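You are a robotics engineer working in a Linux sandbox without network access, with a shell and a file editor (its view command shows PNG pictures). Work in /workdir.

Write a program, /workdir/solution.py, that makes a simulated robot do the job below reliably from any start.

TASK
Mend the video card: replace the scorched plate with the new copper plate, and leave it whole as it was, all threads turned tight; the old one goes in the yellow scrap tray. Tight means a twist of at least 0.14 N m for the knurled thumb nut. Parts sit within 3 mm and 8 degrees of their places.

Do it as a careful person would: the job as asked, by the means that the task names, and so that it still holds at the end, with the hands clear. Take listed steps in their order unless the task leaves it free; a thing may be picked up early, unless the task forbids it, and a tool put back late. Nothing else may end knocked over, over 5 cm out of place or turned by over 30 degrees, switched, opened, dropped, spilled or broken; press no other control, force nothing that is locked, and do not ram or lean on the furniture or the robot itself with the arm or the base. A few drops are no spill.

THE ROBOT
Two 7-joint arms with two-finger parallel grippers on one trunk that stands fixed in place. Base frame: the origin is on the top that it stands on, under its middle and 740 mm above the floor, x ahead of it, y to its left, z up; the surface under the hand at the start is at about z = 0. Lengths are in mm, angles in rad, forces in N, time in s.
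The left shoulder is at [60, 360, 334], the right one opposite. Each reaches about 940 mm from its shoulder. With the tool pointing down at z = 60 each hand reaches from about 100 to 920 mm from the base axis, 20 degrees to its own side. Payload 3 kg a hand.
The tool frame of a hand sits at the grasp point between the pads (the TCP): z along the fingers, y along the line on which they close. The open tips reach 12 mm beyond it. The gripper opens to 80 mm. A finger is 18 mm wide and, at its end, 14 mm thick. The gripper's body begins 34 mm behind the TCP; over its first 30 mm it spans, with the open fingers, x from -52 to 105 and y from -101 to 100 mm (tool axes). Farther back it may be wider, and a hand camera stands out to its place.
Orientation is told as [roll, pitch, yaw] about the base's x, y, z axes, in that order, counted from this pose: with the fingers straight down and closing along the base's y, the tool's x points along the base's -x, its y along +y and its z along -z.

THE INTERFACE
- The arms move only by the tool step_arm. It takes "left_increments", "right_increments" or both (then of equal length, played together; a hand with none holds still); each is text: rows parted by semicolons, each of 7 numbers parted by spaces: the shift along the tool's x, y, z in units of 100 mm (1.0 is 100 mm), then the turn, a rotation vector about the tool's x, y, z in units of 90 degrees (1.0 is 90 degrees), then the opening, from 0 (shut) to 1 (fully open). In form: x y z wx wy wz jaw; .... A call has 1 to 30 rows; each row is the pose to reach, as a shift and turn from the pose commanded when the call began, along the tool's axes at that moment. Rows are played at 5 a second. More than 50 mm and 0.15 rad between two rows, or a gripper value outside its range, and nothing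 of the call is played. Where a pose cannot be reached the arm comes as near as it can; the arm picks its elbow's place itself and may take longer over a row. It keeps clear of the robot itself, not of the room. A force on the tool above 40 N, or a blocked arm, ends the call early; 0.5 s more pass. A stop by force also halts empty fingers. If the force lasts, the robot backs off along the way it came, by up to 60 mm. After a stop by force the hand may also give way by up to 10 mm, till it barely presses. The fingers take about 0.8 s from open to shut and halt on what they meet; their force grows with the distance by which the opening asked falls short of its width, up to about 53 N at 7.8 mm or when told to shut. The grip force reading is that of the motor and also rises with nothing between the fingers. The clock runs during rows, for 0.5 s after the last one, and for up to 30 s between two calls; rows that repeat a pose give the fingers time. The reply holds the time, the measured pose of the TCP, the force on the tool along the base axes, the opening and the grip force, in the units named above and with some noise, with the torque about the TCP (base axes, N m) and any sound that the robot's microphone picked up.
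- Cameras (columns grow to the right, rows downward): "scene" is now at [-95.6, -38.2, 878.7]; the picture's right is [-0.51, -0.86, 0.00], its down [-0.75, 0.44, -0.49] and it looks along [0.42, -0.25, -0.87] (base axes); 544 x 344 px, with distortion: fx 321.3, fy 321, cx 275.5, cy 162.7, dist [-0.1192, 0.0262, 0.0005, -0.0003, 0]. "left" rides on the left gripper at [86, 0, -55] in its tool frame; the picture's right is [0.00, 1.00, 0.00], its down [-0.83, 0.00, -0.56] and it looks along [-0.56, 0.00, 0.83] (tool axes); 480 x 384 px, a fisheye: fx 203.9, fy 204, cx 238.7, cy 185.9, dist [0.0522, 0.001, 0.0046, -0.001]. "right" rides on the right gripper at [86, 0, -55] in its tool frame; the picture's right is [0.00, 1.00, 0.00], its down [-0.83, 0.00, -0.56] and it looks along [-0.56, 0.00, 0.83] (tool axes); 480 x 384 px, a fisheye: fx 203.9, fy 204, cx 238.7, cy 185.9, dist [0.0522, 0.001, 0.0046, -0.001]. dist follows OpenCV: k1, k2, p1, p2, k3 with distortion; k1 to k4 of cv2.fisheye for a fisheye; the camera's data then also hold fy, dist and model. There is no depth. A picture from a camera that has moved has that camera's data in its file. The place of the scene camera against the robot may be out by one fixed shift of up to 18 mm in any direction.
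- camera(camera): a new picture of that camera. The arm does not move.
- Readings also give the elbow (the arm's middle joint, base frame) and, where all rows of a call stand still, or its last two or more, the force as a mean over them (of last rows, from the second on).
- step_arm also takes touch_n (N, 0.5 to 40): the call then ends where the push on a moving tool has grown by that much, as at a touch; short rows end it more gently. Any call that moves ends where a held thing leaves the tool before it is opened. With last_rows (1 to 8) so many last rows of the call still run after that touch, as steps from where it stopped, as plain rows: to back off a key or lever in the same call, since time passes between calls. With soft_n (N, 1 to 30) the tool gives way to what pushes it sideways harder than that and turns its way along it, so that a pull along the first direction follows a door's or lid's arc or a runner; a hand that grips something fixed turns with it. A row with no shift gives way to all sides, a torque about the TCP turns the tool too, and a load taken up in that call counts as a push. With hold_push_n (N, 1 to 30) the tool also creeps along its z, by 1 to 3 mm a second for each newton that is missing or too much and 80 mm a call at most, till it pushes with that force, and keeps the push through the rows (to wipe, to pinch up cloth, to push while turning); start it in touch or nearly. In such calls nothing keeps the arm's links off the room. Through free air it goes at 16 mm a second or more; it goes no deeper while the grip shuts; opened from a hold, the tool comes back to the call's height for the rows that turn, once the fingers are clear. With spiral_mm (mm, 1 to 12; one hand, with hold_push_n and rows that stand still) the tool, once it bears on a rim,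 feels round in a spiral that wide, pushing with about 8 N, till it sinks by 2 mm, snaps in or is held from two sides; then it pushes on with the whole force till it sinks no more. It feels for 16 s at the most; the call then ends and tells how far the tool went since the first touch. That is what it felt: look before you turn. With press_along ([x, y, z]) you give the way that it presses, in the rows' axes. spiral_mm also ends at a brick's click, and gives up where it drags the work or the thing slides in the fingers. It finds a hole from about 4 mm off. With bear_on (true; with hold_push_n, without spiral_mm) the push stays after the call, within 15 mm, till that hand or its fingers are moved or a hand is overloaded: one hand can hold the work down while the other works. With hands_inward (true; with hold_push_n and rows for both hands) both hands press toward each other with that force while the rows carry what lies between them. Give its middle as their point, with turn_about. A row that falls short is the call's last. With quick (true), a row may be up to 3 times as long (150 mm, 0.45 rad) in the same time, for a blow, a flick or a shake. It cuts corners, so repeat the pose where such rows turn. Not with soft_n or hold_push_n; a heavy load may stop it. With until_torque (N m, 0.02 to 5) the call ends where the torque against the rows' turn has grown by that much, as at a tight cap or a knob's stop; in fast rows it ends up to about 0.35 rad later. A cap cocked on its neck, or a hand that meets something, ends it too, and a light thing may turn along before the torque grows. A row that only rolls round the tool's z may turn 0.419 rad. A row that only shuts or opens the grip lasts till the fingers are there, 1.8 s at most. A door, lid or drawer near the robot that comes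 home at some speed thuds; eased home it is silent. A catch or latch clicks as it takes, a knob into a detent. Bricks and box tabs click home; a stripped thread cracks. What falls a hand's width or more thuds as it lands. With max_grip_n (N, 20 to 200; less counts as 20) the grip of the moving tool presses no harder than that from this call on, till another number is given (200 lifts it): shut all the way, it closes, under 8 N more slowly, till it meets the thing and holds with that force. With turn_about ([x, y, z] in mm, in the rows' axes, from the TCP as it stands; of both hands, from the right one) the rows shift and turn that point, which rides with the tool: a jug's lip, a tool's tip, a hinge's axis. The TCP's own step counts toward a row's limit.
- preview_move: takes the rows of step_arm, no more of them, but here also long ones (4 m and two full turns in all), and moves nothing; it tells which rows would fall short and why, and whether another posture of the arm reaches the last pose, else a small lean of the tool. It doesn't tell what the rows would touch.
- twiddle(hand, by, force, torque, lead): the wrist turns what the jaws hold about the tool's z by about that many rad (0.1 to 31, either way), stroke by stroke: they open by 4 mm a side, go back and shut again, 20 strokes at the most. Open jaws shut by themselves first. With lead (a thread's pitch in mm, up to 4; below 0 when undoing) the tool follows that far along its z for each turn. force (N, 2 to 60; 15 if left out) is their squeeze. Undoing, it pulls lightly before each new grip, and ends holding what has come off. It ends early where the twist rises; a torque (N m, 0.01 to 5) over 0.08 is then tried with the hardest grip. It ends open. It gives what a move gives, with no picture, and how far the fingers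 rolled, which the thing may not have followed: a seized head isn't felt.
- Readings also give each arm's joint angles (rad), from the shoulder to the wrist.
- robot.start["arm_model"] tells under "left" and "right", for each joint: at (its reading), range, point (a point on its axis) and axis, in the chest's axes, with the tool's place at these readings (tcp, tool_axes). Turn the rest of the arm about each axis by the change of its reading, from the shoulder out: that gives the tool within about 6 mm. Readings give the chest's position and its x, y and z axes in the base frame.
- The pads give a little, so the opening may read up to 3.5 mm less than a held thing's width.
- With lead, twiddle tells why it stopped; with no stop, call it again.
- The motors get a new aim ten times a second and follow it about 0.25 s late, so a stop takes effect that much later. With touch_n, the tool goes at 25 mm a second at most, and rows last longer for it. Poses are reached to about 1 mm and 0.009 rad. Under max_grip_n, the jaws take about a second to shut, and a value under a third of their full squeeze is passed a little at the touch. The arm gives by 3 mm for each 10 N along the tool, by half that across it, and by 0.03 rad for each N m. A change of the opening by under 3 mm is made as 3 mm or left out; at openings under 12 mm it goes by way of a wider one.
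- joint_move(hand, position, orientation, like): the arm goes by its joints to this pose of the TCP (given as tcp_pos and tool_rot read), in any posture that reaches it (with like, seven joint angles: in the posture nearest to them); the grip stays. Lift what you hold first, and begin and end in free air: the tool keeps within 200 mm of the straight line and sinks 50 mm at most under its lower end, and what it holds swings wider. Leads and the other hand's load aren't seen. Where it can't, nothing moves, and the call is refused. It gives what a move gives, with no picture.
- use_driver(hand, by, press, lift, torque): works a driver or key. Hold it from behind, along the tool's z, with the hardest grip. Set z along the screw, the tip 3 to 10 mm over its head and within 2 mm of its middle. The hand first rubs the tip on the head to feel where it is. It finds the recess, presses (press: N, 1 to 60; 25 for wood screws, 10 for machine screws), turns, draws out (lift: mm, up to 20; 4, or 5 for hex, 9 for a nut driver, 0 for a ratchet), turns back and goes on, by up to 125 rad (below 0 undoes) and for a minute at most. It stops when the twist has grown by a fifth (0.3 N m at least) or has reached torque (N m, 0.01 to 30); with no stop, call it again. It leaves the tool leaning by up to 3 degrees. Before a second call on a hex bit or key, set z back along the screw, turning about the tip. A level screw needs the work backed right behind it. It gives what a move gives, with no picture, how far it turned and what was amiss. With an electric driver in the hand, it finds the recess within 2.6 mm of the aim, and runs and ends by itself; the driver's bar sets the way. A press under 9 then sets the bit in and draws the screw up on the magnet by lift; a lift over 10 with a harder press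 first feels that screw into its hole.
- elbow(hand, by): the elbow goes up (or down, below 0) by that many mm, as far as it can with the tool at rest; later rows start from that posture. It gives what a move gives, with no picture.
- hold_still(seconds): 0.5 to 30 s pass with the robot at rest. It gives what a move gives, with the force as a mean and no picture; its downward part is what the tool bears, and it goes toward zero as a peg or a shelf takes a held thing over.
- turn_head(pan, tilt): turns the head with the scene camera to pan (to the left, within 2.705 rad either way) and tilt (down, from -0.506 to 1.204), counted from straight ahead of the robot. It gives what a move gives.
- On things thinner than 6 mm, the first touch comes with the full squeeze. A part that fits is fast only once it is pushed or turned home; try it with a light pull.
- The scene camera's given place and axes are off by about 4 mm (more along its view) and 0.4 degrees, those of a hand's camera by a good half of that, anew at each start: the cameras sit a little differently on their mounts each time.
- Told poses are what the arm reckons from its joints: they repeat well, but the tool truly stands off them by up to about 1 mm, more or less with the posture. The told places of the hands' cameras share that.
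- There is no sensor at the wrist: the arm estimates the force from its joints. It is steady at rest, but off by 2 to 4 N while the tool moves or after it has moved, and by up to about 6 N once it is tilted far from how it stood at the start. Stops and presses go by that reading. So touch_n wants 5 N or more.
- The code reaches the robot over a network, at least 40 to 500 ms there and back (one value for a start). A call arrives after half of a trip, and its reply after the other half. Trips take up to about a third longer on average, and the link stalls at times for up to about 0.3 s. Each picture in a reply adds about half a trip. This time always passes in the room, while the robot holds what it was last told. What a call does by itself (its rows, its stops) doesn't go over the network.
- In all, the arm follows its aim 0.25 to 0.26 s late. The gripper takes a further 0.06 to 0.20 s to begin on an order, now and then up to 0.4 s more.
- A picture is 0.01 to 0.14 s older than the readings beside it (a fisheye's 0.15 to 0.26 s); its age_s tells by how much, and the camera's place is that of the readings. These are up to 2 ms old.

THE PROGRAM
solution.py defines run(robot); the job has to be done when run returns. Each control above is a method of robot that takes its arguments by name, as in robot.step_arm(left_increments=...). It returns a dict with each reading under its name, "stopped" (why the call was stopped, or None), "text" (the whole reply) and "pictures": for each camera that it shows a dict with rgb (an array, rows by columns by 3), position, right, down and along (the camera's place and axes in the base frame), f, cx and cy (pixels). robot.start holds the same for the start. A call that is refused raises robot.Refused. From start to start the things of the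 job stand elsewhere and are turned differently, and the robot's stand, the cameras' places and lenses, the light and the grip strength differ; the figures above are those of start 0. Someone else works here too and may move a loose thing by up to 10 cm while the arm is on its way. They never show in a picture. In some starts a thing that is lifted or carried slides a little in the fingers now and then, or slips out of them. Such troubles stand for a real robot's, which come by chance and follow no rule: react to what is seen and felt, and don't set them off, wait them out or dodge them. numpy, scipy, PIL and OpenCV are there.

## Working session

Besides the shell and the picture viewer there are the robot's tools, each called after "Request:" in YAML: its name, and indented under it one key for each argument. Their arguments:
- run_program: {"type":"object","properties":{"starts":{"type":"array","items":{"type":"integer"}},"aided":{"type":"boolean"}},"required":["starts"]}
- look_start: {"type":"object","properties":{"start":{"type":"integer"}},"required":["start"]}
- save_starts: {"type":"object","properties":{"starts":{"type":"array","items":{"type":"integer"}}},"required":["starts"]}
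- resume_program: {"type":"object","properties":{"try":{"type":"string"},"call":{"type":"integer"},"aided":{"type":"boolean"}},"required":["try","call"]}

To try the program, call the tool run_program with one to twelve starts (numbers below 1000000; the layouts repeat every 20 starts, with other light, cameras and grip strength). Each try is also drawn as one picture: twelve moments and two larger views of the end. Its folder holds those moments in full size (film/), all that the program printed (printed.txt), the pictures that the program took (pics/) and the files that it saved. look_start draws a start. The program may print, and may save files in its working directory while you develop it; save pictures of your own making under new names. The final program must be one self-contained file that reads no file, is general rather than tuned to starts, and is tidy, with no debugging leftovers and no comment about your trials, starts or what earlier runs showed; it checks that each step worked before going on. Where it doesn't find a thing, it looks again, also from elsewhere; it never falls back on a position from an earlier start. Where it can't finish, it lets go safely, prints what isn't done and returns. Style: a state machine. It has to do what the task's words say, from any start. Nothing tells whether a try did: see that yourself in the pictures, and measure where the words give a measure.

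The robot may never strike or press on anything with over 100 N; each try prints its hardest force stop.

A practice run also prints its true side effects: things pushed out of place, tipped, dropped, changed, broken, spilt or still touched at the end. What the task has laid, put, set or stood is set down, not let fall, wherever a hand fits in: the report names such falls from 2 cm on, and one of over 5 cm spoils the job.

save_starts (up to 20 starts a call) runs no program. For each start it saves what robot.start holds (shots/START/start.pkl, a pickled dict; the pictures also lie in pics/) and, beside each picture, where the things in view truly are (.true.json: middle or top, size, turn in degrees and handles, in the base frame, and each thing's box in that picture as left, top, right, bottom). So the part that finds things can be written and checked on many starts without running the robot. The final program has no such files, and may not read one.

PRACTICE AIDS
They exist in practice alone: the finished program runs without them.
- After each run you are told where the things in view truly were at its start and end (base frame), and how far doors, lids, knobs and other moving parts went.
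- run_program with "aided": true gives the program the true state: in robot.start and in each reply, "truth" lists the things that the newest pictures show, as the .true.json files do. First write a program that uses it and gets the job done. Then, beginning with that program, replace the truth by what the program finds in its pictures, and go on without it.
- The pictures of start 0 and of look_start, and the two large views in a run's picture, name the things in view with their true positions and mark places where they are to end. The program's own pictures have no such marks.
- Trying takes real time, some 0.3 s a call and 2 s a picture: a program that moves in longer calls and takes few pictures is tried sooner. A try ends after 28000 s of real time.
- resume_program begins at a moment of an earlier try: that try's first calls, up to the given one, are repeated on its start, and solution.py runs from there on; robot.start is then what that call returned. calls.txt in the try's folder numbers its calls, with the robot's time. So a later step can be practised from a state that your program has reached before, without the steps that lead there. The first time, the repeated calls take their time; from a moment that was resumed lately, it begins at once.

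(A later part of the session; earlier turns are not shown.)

```bash
cd /workdir && cat src/70_job*
```

```text
# ----------------------------------------------------------------------------- the job

MOST_TROUBLES_IN_A_STEP = 12
MOST_TROUBLES = 30
MOST_TURNS = 14
TIGHT_TWIST = 0.2
TURNING_GRIP = 32
HARDEST_TURNING_GRIP = 40
LONGEST_SLIDE = 15.0


class State(enum.Enum):
    SURVEY = 'find the card, the tray and the copper plate'
    UNDO_NUT = 'undo the thumb nuts'
    PARK_NUT = 'take the thumb nuts off'
    PARK_COOLER = 'take the shroud and the heat sink off'
    SCRAP_OLD_PLATE = 'put the scorched plate in the tray'
    FIT_NEW_PLATE = 'fit the copper plate'
    SEAT_COOLER = 'put the heat sink and the shroud back'
    SET_NUT = 'put the thumb nuts back'
    TIGHTEN_NUT = 'turn the thumb nuts tight'
    INSPECT = 'check the card'
    RECOVER = 'put things right after a trouble'
    DONE = 'done'


PUTTING_STATES = (State.SCRAP_OLD_PLATE, State.FIT_NEW_PLATE, State.SEAT_COOLER, State.SET_NUT)


class Job:
    """The state machine. A state's method does one step and checks it; what is known then gives the next state."""

    def __init__(self, robot):
        self.robot, self.room = robot, Room()
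        self.arms = {hand: Arm(robot, hand, self.room) for hand in SIDE}
        self.hand = Handling(self.arms['right'], self.room)
        self.card, self.views = None, []
        self.shroud = Part('shroud', SHROUD, self.room)
        self.sink = Part('heat sink', SINK, self.room)
        self.old_plate = Part('scorched plate', OLD_PLATE, self.room)
        self.new_plate = Part('copper plate', NEW_PLATE, self.room)
        self.tray = Part('tray', TRAY, self.room)
        self.nuts = [Part(name, NUT, self.room) for name in ('first nut', 'second nut')]
        self.surveyed = self.inspected = False
        self.step, self.part = State.SURVEY, None
        self.trouble, self.troubles, self.moved = None, [], None

    @property
    def arm(self):
        return self.hand.arm

    def on_card(self, z, along=0.0):
        return self.card @ level(along, 0, z)

    def is_on_stud(self, nut):
        return nut is not self.hand.carried and nut.is_at(shifted(nut.home, z=2), 8)

    def next_step(self):
        """The state that comes next, and the part that it deals with."""
        if not self.surveyed:
            return State.SURVEY, None
        if not self.new_plate.fitted:
            for nut in self.nuts:
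                if not nut.is_parked():
                    return (State.UNDO_NUT if self.is_on_stud(nut) else State.PARK_NUT), nut
            for part in (self.shroud, self.sink):
                if not part.is_parked():
                    return State.PARK_COOLER, part
            if not self.old_plate.fitted:
                return State.SCRAP_OLD_PLATE, self.old_plate
            return State.FIT_NEW_PLATE, self.new_plate
        for part in (self.sink, self.shroud):
            if not part.fitted:
                return State.SEAT_COOLER, part
        for nut in reversed(self.nuts):
            if not nut.tight:
                return (State.TIGHTEN_NUT if self.is_on_stud(nut) else State.SET_NUT), nut
        return (State.DONE if self.inspected else State.INSPECT), None

    def troubles_in_step(self):
        return self.troubles.count((self.step, self.part))

    def run(self):
        state = self.step
        while state is not State.DONE:
            self.hand.variety = 4.0 * self.troubles_in_step()
            try:
                getattr(self, state.name.lower())()
            except (Trouble, self.robot.Refused) as trouble:
                print(f'Trouble at "{state.value}": {trouble}.')
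                self.troubles.append((self.step, self.part))
                if self.troubles_in_step() > MOST_TROUBLES_IN_A_STEP or len(self.troubles) > MOST_TROUBLES:
                    break
                self.trouble, state = trouble, State.RECOVER
            else:
                self.step, self.part = self.next_step()
                state = self.step
        self.let_go()
        steps = list(State)
        left = [later.value for later in steps[steps.index(self.step):steps.index(State.RECOVER)]]
        print('Not done: ' + '; '.join(left) + '.' if left else 'The card is mended.')

    def let_go(self):
        """Sets down what the hand may still hold, and takes the hand away."""
        hand, arm = self.hand, self.arm
        with contextlib.suppress(Trouble, self.robot.Refused):
            if hand.carried is not None:
                self.lay_aside(self.parking_spots(hand.carried))
        with contextlib.suppress(Trouble, self.robot.Refused):
            if hand.carried is not None:
                arm.lower(arm.aim[2, 3] - 12, 6)
                hand.release()
            hand.open_fingers()
            arm.stand_by()

    # ---- finding things

    def use(self, hand):
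        """Makes one arm the working one, with the other out of its way."""
        self.arms[other(hand)].stand_by()
        self.hand.arm = self.arms[hand]

    def head_views(self):
        yield View(self.robot.camera(camera='scene')['pictures']['scene'])
        for arm in self.arms.values():
            arm.stand_by()
        for pan, tilt in ((0, 1.2), (-0.9, 1.1), (0.9, 1.1), (0, 0.8), (-1.8, 1.1), (1.8, 1.1)):
            self.robot.turn_head(pan=pan, tilt=tilt)
            yield View(self.robot.camera(camera='scene')['pictures']['scene'])

    def calibrate(self, views, place):
        """Corrects the working camera's mount from views of the shroud; gives that one's pose, or None."""
        place, quality, shift = fit_outline(views, SHROUD, redness, place, calibrate=True)
        if quality < 0.7:
            return None
        self.arm.lens_shift = shift
        return place

    def calibrate_closely(self, views):
        """Adds views from near to those from high up; gives the shroud's pose as the near ones show it."""
        near = self.hand.look_round(self.shroud.place[:3, 3], TRAVEL_HEIGHT + 5)
        place = self.calibrate(views + near, self.shroud.place)
        if place is None:
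            raise Trouble('the shroud does not show clearly')
        self.arm.calibrated = True
        return fit_outline(near, SHROUD, redness, place, reach=4.0)[0]

    def change_hands(self, part):
        """Lets the other arm go on if it can reach a part."""
        hand, room = self.arm.hand, self.room_at_rest()
        ways = (way_up(other(hand), part.place @ grip)[::-1] for _, grip in part.kind.grips)
        if not any(room.can_reach(other(hand), way) for way in ways):
            return
        self.use(other(hand))
        try:
            if not self.arm.calibrated:
                self.calibrate_closely(self.hand.look_round(self.shroud.place[:3, 3], OVERVIEW_HEIGHT))
        except Trouble:
            self.use(hand)

    def overview(self, hand, spot):
        """Looks down on a spot with one hand; gives the card's pose if it lies there."""
        self.use(hand)
        self.views = self.hand.look_round(spot, OVERVIEW_HEIGHT)
        for guess in list(SHROUD.guesses(self.views, spot, SHROUD_TOP, 200)):
            place = self.calibrate(self.views, guess)
            if place is not None:
                return at_height(place, 0)
        return None

    def find_card(self):
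        for head_view in self.head_views():
            for spot in red_patches(head_view)[:1]:
                card = self.overview(min(SIDE, key=lambda hand: norm(spot - shoulder(hand))), spot)
                if card is not None:
                    return card
        raise Trouble('the card is not to be seen')

    def room_at_rest(self):
        """The room with nothing low on the table and the arms out of each other's way."""
        room = copy.copy(self.room)
        room.low, room.joints = {}, {side: REST for side in SIDE}
        return room

    def ease(self, hand):
        """How well an arm reaches the places of the job."""
        room = self.room_at_rest()
        parts = [self.sink, self.new_plate, self.old_plate, *self.nuts]
        reached = [np.mean([room.can_stand(hand, part.place @ grip) for _, grip in part.kind.grips]) for part in parts]
        reached.append(np.mean([room.can_stand(hand, self.tray.place @ grip) for _, grip in OLD_PLATE.grips]))
        return float(np.log(np.array(reached) + 0.001).sum()) + (0.5 if hand == self.arm.hand else 0.0)

    def note_card(self, card):
        self.card = card
        self.room.work = carry(card, (40, -100, 0))[:2]
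        self.room.low.update(card_solids(card))
        self.shroud.begin_at(self.on_card(SHROUD_TOP))
        self.sink.begin_at(self.on_card(FAN_TOP))
        self.old_plate.begin_at(self.on_card(SEAT_TOP))
        self.hand.pocket = self.old_plate.home
        for nut, end in zip(self.nuts, (1, -1)):
            nut.begin_at(self.on_card(NUT_TOP, end * STUD_SPACING))

    def may_lie_at(self, part, kind, place):
        """Whether a part could rest on something there, and no twin of it does."""
        points = carry(place, kind.body)
        under = max(solid.top * (solid.ground_distance(points).min() < 3) for solid in self.room.pieces(part.name))
        taken = part in self.nuts and any(nut.is_at(place, 18) for nut in self.nuts if nut is not part)
        return -5 < points[:, 2].min() < under + 8 and not taken

    def sightings(self, part, views, near, reach):
        """The kinds and poses in which views show a part round a pose, the likeliest first.

        It is taken to lie flat at a height that is known unless another pose fits clearly better.
        """
        def fitted(kind, start, spread, doubt):
            place, quality = kind.fit(views, start, spread)
            return doubt + 0.1 * gap(place, near)[0] / reach - quality, quality, kind, place

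        def distinct(fits):
            fits = cheapest_first(fits)
            return [fit for i, fit in enumerate(fits) if all(gap(fit[3], better[3])[0] > 30 for better in fits[:i])]

        def plausible(fits):
            return [fit for fit in fits if fit[1] > fit[2].sure and self.may_lie_at(part, *fit[2:])]

        fits, kinds = [], (NUT, LYING_NUT) if part in self.nuts else (part.kind,)
        for kind in kinds:
            starts = [level(*near[:3, 3], yaw_of(near))] + [part.home] * int(gap(part.home, near)[0] < reach + 40)
            for z in {round(near[2, 3]), kind.size[2], kind.size[2] + BOARD_TOP, round(part.home[2, 3])}:
                starts += kind.guesses(views, near[:3, 3], z, reach)
            fits += [fitted(kind, start, LYING_FLAT, 0.0) for start in starts]
            fits += [fitted(kind, start, LEVEL_ANYWHERE, 0.05) for start in starts]
        for kind in kinds[::-1] * 2:
            if not any(fit[1] > CLEAR_FIT - 0.05 for fit in plausible(fits)):
                rough = distinct(fit for fit in fits if fit[2] is kind and fit[1] > 0.15)[:3]
                fits += [fitted(kind, fit[3] @ rest, ANY_POSE, 0.12) for fit in rough for rest in kind.rests]
        return [fit[2:] for fit in distinct(plausible(fits))]

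    def likely_places(self, part):
        """Where a part was last, then where it shows from high up."""
        yield part.place
        for centre in (part.place, self.card):
            views = self.hand.look_round(centre[:2, 3], OVERVIEW_HEIGHT)
            yield from [place for _, place in self.sightings(part, views, part.place, 400)[:3]]

    def locate(self, part):
        """Looks for a part till it shows from near. On its stud or on the table, that tells more than the views do."""
        for near in self.likely_places(part):
            views = self.hand.look_round(near[:2, 3], 150)
            for kind, found in self.sightings(part, views, near, 70)[:1]:
                ways = [way for _, way in any_way_round(kind, [(0, found)])]
                place = min(ways, key=lambda way: gap(way, part.place)[1])
                flat = level(*place[:3, 3], yaw_of(place))
                over_table = all(piece.ground_distance(place[:3, 3]) > 0 for piece in self.room.pieces(part.name))
                if kind is NUT and norm(place[:2, 3] - part.home[:2, 3]) < 4:
                    place = at_height(part.home, np.clip(place[2, 3], NUT_TOP, NUT_LOOSE_TOP))
                elif over_table and place[2, 3] < kind.size[2] + 4 and tilt_of(place) < (0.04 if kind.is_long else 0.1):
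                    place = kind.fit(views, at_height(flat, kind.size[2]))[0]
                elif tilt_of(place) < 0.04:
                    place = flat
                elif kind is LYING_NUT:
                    place = unrolled(place)
                part.kind = kind
                part.put(place)
                return
        raise Trouble(f'the {part.name} is not to be seen')

    def parking_spots(self, part):
        """Free places on the table for a part, as (cost, pose)."""
        step, kind = 5, part.kind
        offsets = np.arange(-510, 511, step)
        ground = carry(self.card, grid(offsets, offsets))
        free = (np.nan_to_num(colour_at(self.views, bare, ground)).max(0) > 0.5).astype(np.uint8)
        free = cv2.distanceTransform(cv2.morphologyEx(free, cv2.MORPH_CLOSE, np.ones((5, 5))), cv2.DIST_L2, 5) * step
        for solid in [solid for name, solid in self.room.low.items() if name != part.name] + self.room.tall:
            free = np.minimum(free, solid.ground_distance(ground))
        cells = np.argwhere(norm(ground - self.card[:3, 3], axis=-1)[::3, ::3] < 400) * 3
        where = ground[cells[:, 0], cells[:, 1]]
        reach = norm((where - shoulder(self.arm.hand))[:, :2], axis=-1)
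        effort = (norm(where - part.place[:3, 3], axis=-1) / 30 + np.maximum(np.abs(reach - 430) - 170, 0) / 8
                  + np.maximum(110 - self.room.tall_slack(where[:, None] + (0, 0, 90), 0), 0) / 5)
        spots = []
        for yaw in np.arange(0, max(kind.period, 0.1), math.pi / 6):
            under = cells[:, None] + np.round(carry(level(0, 0, 0, yaw), kind.underside)[:, 1::-1] / step).astype(int)
            least = free[under[..., 0], under[..., 1]].min(-1)
            cost = np.where(least < 25, np.inf, effort + np.maximum(60 - least, 0) / 4)
            for _ in range(9 if kind.period else 16):
                best = cost.argmin()
                if np.isfinite(cost[best]):
                    spots.append((cost[best], level(*where[best, :2], kind.size[2], yaw_of(self.card) + yaw)))
                    cost[norm(where - where[best], axis=-1) < 55] = np.inf
        if not spots:
            raise Trouble('there is no free place on the table')
        cheapest = min(cost for cost, _ in spots)
        return any_way_round(kind, [(cost - cheapest, spot) for cost, spot in spots])

    def seats(self, part):
        """The poses in which a part is where it has to end, as (cost, pose)."""
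        if part is self.old_plate:
            floor = at_height(self.tray.place, TRAY_FLOOR + OLD_PLATE.size[2])
            return any_way_round(OLD_PLATE, [(0, floor), (2, floor @ level(0, 0, 0, math.pi / 4))])
        if part is self.new_plate:
            return any_way_round(NEW_PLATE, [(0, self.old_plate.home)])
        if part in self.nuts:
            seats = any_way_round(NUT, [(0, at_height(part.home, NUT_LOOSE_TOP))])
            return [(cost, seat @ KNOB_IN_NUT) for cost, seat in seats] if part.kind is LYING_NUT else seats
        return [(0, part.home)]

    # ---- the states

    def survey(self):
        self.room.work = None
        for arm in self.arms.values():
            arm.rise(OVERVIEW_HEIGHT + 20)
        card = self.find_card()
        tray = TRAY.find(self.views, card[:3, 3], TRAY.size[2], 450)
        plate = NEW_PLATE.find(self.views, card[:3, 3], HOLDER_TOP, 420)
        if tray is None or plate is None:
            raise Trouble('the tray or the copper plate is not to be seen')
        if (inv(card) @ tray)[1, 3] < 0:
            card = card @ level(0, 0, 0, math.pi)
        leaflet = find_leaflet(self.views, card)
        if leaflet is None:
            raise Trouble('the leaflet is not to be seen')
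        self.room.tall = leaflet_solids(leaflet)
        self.tray.begin_at(tray)
        self.new_plate.begin_at(plate)
        self.room.low['holder'] = holder_solid(self.views, plate)
        self.note_card(card)
        best = max(SIDE, key=self.ease)
        if best != self.arm.hand and self.overview(best, card[:3, 3]) is None:
            raise Trouble('the other hand does not see the card')
        self.note_card(at_height(self.calibrate_closely(self.views), 0))
        self.surveyed = True

    def undo_nut(self):
        """Ends with the nut in the hand, so that it can't catch in its thread again."""
        hand, arm, nut = self.hand, self.arm, self.part
        grip, stroke = hand.take_up_turning(nut, -1)
        start = arm.aim
        for _ in np.arange(0, MOST_TURNS, -stroke / (2 * math.pi)):
            squeeze = FULL_GRIP if nut.place[2, 3] < NUT_TOP + THREAD_PITCH else TURNING_GRIP
            start, whole = hand.turn(nut, start, stroke, squeeze)
            if whole and nut.place[2, 3] > NUT_LOOSE_TOP - 1:
                gripped, z = arm.aim, arm.tool[2, 3]
                if arm.move(shifted(gripped, z=5), speed=5, rest=1, touch_n=12) and arm.tool[2, 3] - z > 3:
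                    nut.put(arm.tool @ inv(grip))
                    hand.take_hold(nut, grip)
                    return
                arm.move(gripped)
            hand.wind_back(start, stroke)
        raise Trouble('the nut does not come off')

    def lay_aside(self, spots):
        """Sets the held part down on the table and looks where it lies."""
        hand, part = self.hand, self.hand.carried
        spot = hand.bring(spots)
        hand.set_down(spot)
        part.put(level(*part.place[:2, 3], spot[2, 3], yaw_of(part.place)))
        hand.confirm(part, 12)
        part.put(part.place)

    def keep_spot_for(self, part):
        """Marks the place where a part of the cooler is likely to be put once what lies on it is off."""
        room, low = self.room, self.room.low
        over = [self.shroud, part] + [nut for nut in self.nuts if not nut.is_parked()]
        room.low = {name: solid for name, solid in low.items() if name not in [upper.name for upper in over]}
        try:
            plans = room.plans(self.arm.hand, self.hand.skims(part, part.kind.grips, self.parking_spots(part)), 2)
        finally:
            room.low = low
        if plans:
            room.low['kept for the ' + part.name] = Box(plans[0][2][1], part.kind.size, ())

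    def park(self, part, suits=lambda spot: True):
        for later in (self.sink, self.shroud):
            if later is not part and not later.is_parked() and 'kept for the ' + later.name not in self.room.low:
                self.keep_spot_for(later)
        self.room.low.pop('kept for the ' + part.name, None)
        spots = [(cost, spot) for cost, spot in self.parking_spots(part) if suits(spot)]
        if self.hand.carried is None:
            self.hand.fetch(part, spots, spare=True)
        self.lay_aside(spots)

    def park_nut(self):
        self.park(self.part)

    def park_cooler(self):
        self.park(self.part)

    def scrap_old_plate(self):
        hand, plate = self.hand, self.old_plate
        hand.fetch(plate, self.seats(plate))
        spot = hand.bring(self.seats(plate))
        hand.confirm(self.tray, 12)
        hand.set_down(spot)
        plate.put(at_height(plate.place, spot[2, 3]))
        hand.confirm(plate, 15)
        plate.fitted = True

    def fit(self, part, entry, play):
        """Fetches a part and lowers it into a seat that begins so high above its end.

        A long part that has slid in the fingers shows well how it sits and is aimed anew; a small one is gripped anew.
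        """
        hand, seats = self.hand, self.seats(part)
        slid = hand.fetch(part, seats)
        for _ in range(4):
            if slid > (LONGEST_SLIDE if part.kind.is_long else FIRM_HOLD):
                raise Trouble(f'the {part.name} slid in the fingers')
            seat = hand.bring(seats)
            slid = hand.slide()
            if slid <= FIRM_HOLD:
                break
        else:
            raise Trouble(f'the {part.name} keeps sliding in the fingers')
        hand.insert(seat, entry, play)
        hand.release()
        if part.kind is LYING_NUT:
            part.kind = NUT
            part.put(seat @ inv(KNOB_IN_NUT))
            self.locate(part)
        else:
            part.put(seat)
            hand.confirm(part, 3)
        part.fitted = True

    def fit_new_plate(self):
        self.fit(self.new_plate, 3, 1.5)

    def seat_cooler(self):
        foot = self.part.home[2, 3] - self.part.kind.size[2]
        self.fit(self.part, STUD_TOP - foot, 2.0)

    def set_nut(self):
        self.fit(self.part, STUD_TOP + NUT.size[2] - NUT_LOOSE_TOP, 3.5)

    def tighten_nut(self):
        """Runs a nut down its thread and on, till it stands fast against a twist that is enough.

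        The pads slip round the nut well before its thread would strip.
        """
        hand, nut = self.hand, self.part
        _, stroke = hand.take_up_turning(nut, 1)
        start, squeeze = self.arm.aim, TURNING_GRIP
        for _ in np.arange(0, MOST_TURNS, stroke / (2 * math.pi)):
            start, _ = hand.turn(nut, start, stroke, TURNING_GRIP)
            hand.wind_back(start, stroke)
            if nut.place[2, 3] < NUT_TOP + 0.1:
                twist = hand.twist_withstood(start, min(stroke, 2 * FLAT_ANGLE), squeeze)
                if twist > TIGHT_TWIST:
                    print(f'The {nut.name} is tight with {twist:.2f} N m.')
                    nut.put(nut.home)
                    nut.tight = True
                    return
                squeeze = min(squeeze + 4, HARDEST_TURNING_GRIP)
        raise Trouble('the nut does not come tight')

    def inspect(self):
        views = self.hand.look_round(self.card[:3, 3], TRAVEL_HEIGHT + 15)
        for part in (*self.nuts, self.shroud):
            place, quality = part.kind.fit(views, part.home, ANY_POSE)
            if quality < part.kind.sure or norm(place[:3, 3] - part.home[:3, 3]) > 2.5:
                self.part, part.tight = part, False
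                raise Trouble(f'the {part.name} does not sit as it did')
        self.inspected = True

    def work_round(self, part):
        """Where the arm has found no way with a part, it moves that to an easier place; next the other arm goes on."""
        if self.step in PUTTING_STATES and part is not self.moved:
            self.moved = part
            with contextlib.suppress(NoWay):
                grips = self.hand.grips_for(part, self.seats(part))
                return self.park(part, lambda spot: any(self.hand.takes_easily(part, spot, grip) for grip in grips))
        self.moved = None
        return self.change_hands(part)

    def lies_in_tray(self, part):
        corners = carry(inv(self.tray.place) @ part.place, part.kind.body)
        return np.abs(corners[:, :2]).max() < TRAY.size[0] / 2 and corners[:, 2].max() < 0

    def recover(self):
        hand, part = self.hand, self.part
        if hand.carried is not None:
            self.lay_aside(self.parking_spots(hand.carried))
        else:
            hand.open_fingers()
            if part is not None:
                self.locate(part)
        if part is self.old_plate:
            self.locate(self.tray)
            part.fitted = self.lies_in_tray(part)
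        if part is not None and isinstance(self.trouble, NoWay):
            self.work_round(part)


def any_way_round(kind, targets):
    return [(cost, target @ level(0, 0, 0, yaw)) for cost, target in targets for yaw in kind.same_looks()]


def run(robot):
    Job(robot).run()
```

```bash
cd /workdir && cat dev/tail.py dev/f.sh dev/build.sh; ls; ls runs 2>/dev/null | tail -20
```

```text
# ---- development tracing
import pickle, time, traceback
np.set_printoptions(linewidth=220, suppress=True, precision=2)
FITS, LOG, TR = [], [], open('trace.txt', 'w')
def rep(m): return np.r_[m[:3, 3], np.degrees(turn_of(m))].round(2)
def trace(*a): print(*a, file=TR, flush=True)
class Spy:
    def __init__(self, robot):
        self.r, self.start, self.Refused, self.n, self.clock, self.truth = robot, robot.start, robot.Refused, 0, 0, {}
        self.cpu = time.process_time()
    def __getattr__(self, name):
        f = getattr(self.r, name)
        def call(**k):
            self.n += 1
            if self.clock > TIME_CAP: raise SystemError('time cap')
            t_before = self.clock + time.process_time() - self.cpu
            try: r = f(**k)
            except self.Refused as e:
                trace('   #%d' % self.n, name, 'REFUSED', np.array(k.get('like', [])), np.array(k.get('position', [])), str(e)[:200]); raise
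            self.clock = r.get('clock', self.clock); self.cpu = time.process_time()
            T = r.get('truth') or []
            T = [t for t in (T if isinstance(T, list) else T['things']) if 'centre' in t]
            if name == 'camera':
                arm = JOB.arms.get(k['camera'])
                LOG.append(dict(n=self.n, cam=k['camera'], pic=r['pictures'][k['camera']], truth=T, state=STATE[0], tool=arm and arm.tool.copy(), width=arm and arm.width, shift=arm and arm.lens_shift.copy(), white=arm and np.median(arm.whites, 0)))
                trace('   #%d picture %d' % (self.n, len(LOG) - 1), '; '.join('%s %s y%s t%s' % (t['name'].split()[0] if 'plate' in t['name'] else t['name'].split()[-1], t['centre'], t['yaw'], t['tilt']) for t in T if any(w in t['name'] for w in WATCH[0])))
            elif name == 'preview_move':
                if 'short' in r['text']: trace('   #%d preview' % self.n, r['text'][:230])
            else:
                h = k.get('hand') or ('left' if 'left_increments' in k else 'right')
                opt = {a: b for a, b in k.items() if 'incr' not in a and a not in ('hand', 'position', 'orientation', 'like', 'press_along')}
                rows = k.get(h + '_increments', '').count(';') + 1
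                extra = ' | '.join(l for l in r['text'].split('\n') if not l.startswith(('left', 'right', 'chest', 'head', 'clock')))[:260]
                trace('   #%d t%.0f %s %s' % (self.n, self.clock, h[0], 'rows%d' % rows if name == 'step_arm' else name), opt or '', r[h + '_tcp_pos'], r[h + '_tool_rot'], 'F', r[h + '_force'], 'Mz', r[h + '_moment'][2], 'w', r[h + '_grip_width'], np.array(r[h + '_joint angles']), 'dev %.2f' % np.abs(np.array(k['like']) - r[h + '_joint angles']).max() if name == 'joint_move' else '', extra)
            return r
        return call
STATE, WATCH = [''], [()]
def wrap_method(cls, name, before=None, after=None):
    f = getattr(cls, name)
    def g(self, *a, **k):
        if before: before(self, *a, **k)
        t0 = time.process_time()
        r = f(self, *a, **k)
        if after: after(self, r, time.process_time() - t0, *a, **k)
        return r
    setattr(cls, name, g)
for _s in State:
    if hasattr(Job, _s.name.lower()):
        def _b(self, _s=_s):
            STATE[0] = _s.name; trace('==', _s.name, self.part and self.part.name, self.arm.hand, 't%.0f' % self.robot.clock)
            if _s.name == 'RECOVER': return
            WATCH[0] = ('nut',) if 'NUT' in _s.name else ('shroud', 'sink', 'fan') if 'COOLER' in _s.name else ('scorched', 'tray') if 'OLD' in _s.name else ('copper',) if 'NEW' in _s.name else ()
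        wrap_method(Job, _s.name.lower(), _b)
KINDS = {id(v): k for k, v in globals().items() if isinstance(v, Kind)}
wrap_method(Kind, 'fit', after=lambda s, r, t, views, place, *a, **k: (trace('  fit', KINDS[id(s)], len(views), rep(r[0]), 'q%.2f' % r[1], 'moved', rep(inv(place) @ r[0])), FITS.append((KINDS[id(s)], len(LOG), len(views), place, a, r))))
wrap_method(Room, 'plans', after=lambda s, r, t, *a, **k: trace('  plans', len(r), '%.1fs' % t, *([r[0][0], 'slack %.1f' % s.slack_along(a[0], [r[0][0]], r[0][1][:1] + densify(r[0][1], 30, 0.3))[0]] if r else [])))
wrap_method(Handling, 'slide', after=lambda s, r, t: trace('  slide %.2f' % r, rep(s.held)))
wrap_method(Handling, 'insert', after=lambda s, r, t, target, *a: trace('  insert', True, 'over %.2f' % s.height_over(target), rep(inv(target) @ s.arm.tool @ s.held)))
wrap_method(Job, 'calibrate', after=lambda s, r, t, *a: trace('  calibrated', r is not None and rep(r), s.arm.lens_shift * [1, 1, 1, 1000, 1000, 1000]))
wrap_method(Job, 'ease', after=lambda s, r, t, h: trace('  ease', h, round(r, 1), '%.1fs' % t))
_leaf = find_leaflet
def find_leaflet(views, card):
    r = _leaf(views, card); trace('  leaflet', None if r is None else rep(r @ level(0, 96.5))); return r
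_print = print
def print(*a, **k):
    _print(*a, **k)
    if 'file' not in k: _print('PRINT', *a, file=TR, flush=True)
def run(robot):
    global JOB
    spy = Spy(robot); JOB = Job(spy)
    try: JOB.run()
    except Exception:
        trace(traceback.format_exc()); _print(traceback.format_exc()[-600:])
    finally:
        pickle.dump(LOG, open('log.pkl', 'wb')); pickle.dump(FITS, open('fits.pkl', 'wb')); _print('end t%.0f calls %d' % (spy.clock, spy.n))
MOST_TROUBLES_IN_A_STEP = 8
TIME_CAP = 3000
#!/bin/bash
# f.sh RUN from,to
sed -n $2p /workdir/runs/$1/trace.txt | sed -E 's/\[ *-?[0-9.]+ +-?[0-9.]+ +-?[0-9.]+ +-?[0-9.]+ +-?[0-9.]+ +-?[0-9.]+ +-?[0-9.]+ *\]//; s/stops so far: [0-9]+, the hardest at [0-9]+ N//; s/\(the readings.*//; s/max_grip_n/g/; s/the force on the tool changed by as much.*/TOUCH/; s/ +/ /g' | cut -c1-${3:-250}
#!/bin/bash
# build.sh dev|final [extra files]
cd /workdir; mode=$1; shift
if [ $mode = final ]; then cat src/*.py > solution.py; else cat src/*.py dev/tail.py "$@" > solution.py; fi
python3 -m py_compile solution.py && wc -l solution.py
__pycache__
dev
pics
runs
shots
solution.py
src
src_stack_backup
start0
tmp
039_start122
039_start124
039_start125
039_start130
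039_start131
039_start135
039_start136
039_start139
040_start106
040_start107
040_start111
040_start113
040_start122
040_start124
040_start125
040_start130
040_start135
040_start136
040_start54
040_start57
```

```bash
cd /workdir && grep -n "spiral" runs/040_start125/trace.txt | cut -c1-420; grep -n "^==\|PRINT" runs/040_start125/trace.txt
```

```text
242:   #197 t418 l rows3 {'hold_push_n': 5.0, 'spiral_mm': 3} [195.0, 70.0, 30.2] [-0.002, 0.401, -1.575] F [1.0, -1.2, 2.0] Mz -0.02 w 38.8 [ 0.65  0.31  0.46  2.67 -0.53  0.64  0.04]  the left tool went since the first touch: [-0.8, -0.6, -2.4] | stopped in row 3 (left hand): it sank and bears again, or is held from two sides; the commanded pose is now the measured one
311:   #250 t510 l rows3 {'hold_push_n': 5.0, 'spiral_mm': 3} [196.4, 72.7, 52.8] [0.002, -0.003, 1.57] F [-1.0, -0.4, 1.7] Mz -0.09 w 57.4 [ 0.59  0.47  0.71  2.48  2.34 -0.42  0.44]  the left tool went since the first touch: [0.5, 1.4, 0.0] | stopped in row 3 (left hand): it sank and bears again, or is held from two sides; the commanded pose is now the measured one
340:   #271 t549 l rows3 {'hold_push_n': 5.0, 'spiral_mm': 3} [195.4, 157.5, 72.5] [-0.001, 0.003, 3.124] F [0.6, -0.5, 2.2] Mz 0.06 w 19.8 [ 0.51  0.23  0.62  2.69  2.64 -0.29  1.58]  the left tool went since the first touch: [0.0, 0.0, 0.0] | stopped in row 3 (left hand): it sank and bears again, or is held from two sides; the commanded pose is now the measured one
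423:   #343 t716 l rows3 {'hold_push_n': 5.0, 'spiral_mm': 3} [195.3, -15.5, 75.0] [0.0, 0.002, -1.047] F [0.4, 0.3, 0.0] Mz 0.08 w 17.9 [ 0.12  0.34  0.94  2.66 -0.79  0.39  0.74]  stops so far: 1, the hardest at 119 N | stopped in row 3 (left hand): the force on the tool passed its limit at 119 N (the readings are from after the stop); the commanded pose is now the measured one
1:== SURVEY None right t0
47:== UNDO_NUT first nut left t51
83:== PARK_NUT first nut left t144
94:== UNDO_NUT second nut left t162
132:== PARK_NUT second nut left t264
141:== PARK_COOLER shroud left t278
164:== PARK_COOLER heat sink left t313
189:== SCRAP_OLD_PLATE scorched plate left t348
216:== FIT_NEW_PLATE copper plate left t383
248:== SEAT_COOLER heat sink left t422
281:== SEAT_COOLER shroud left t461
317:== SET_NUT second nut left t514
346:== TIGHTEN_NUT second nut left t553
394:PRINT The second nut is tight with 0.39 N m.
395:== SET_NUT first nut left t680
429:== TIGHTEN_NUT first nut left t719
477:PRINT The first nut is tight with 0.44 N m.
478:== INSPECT None left t838
505:PRINT The card is mended.
```

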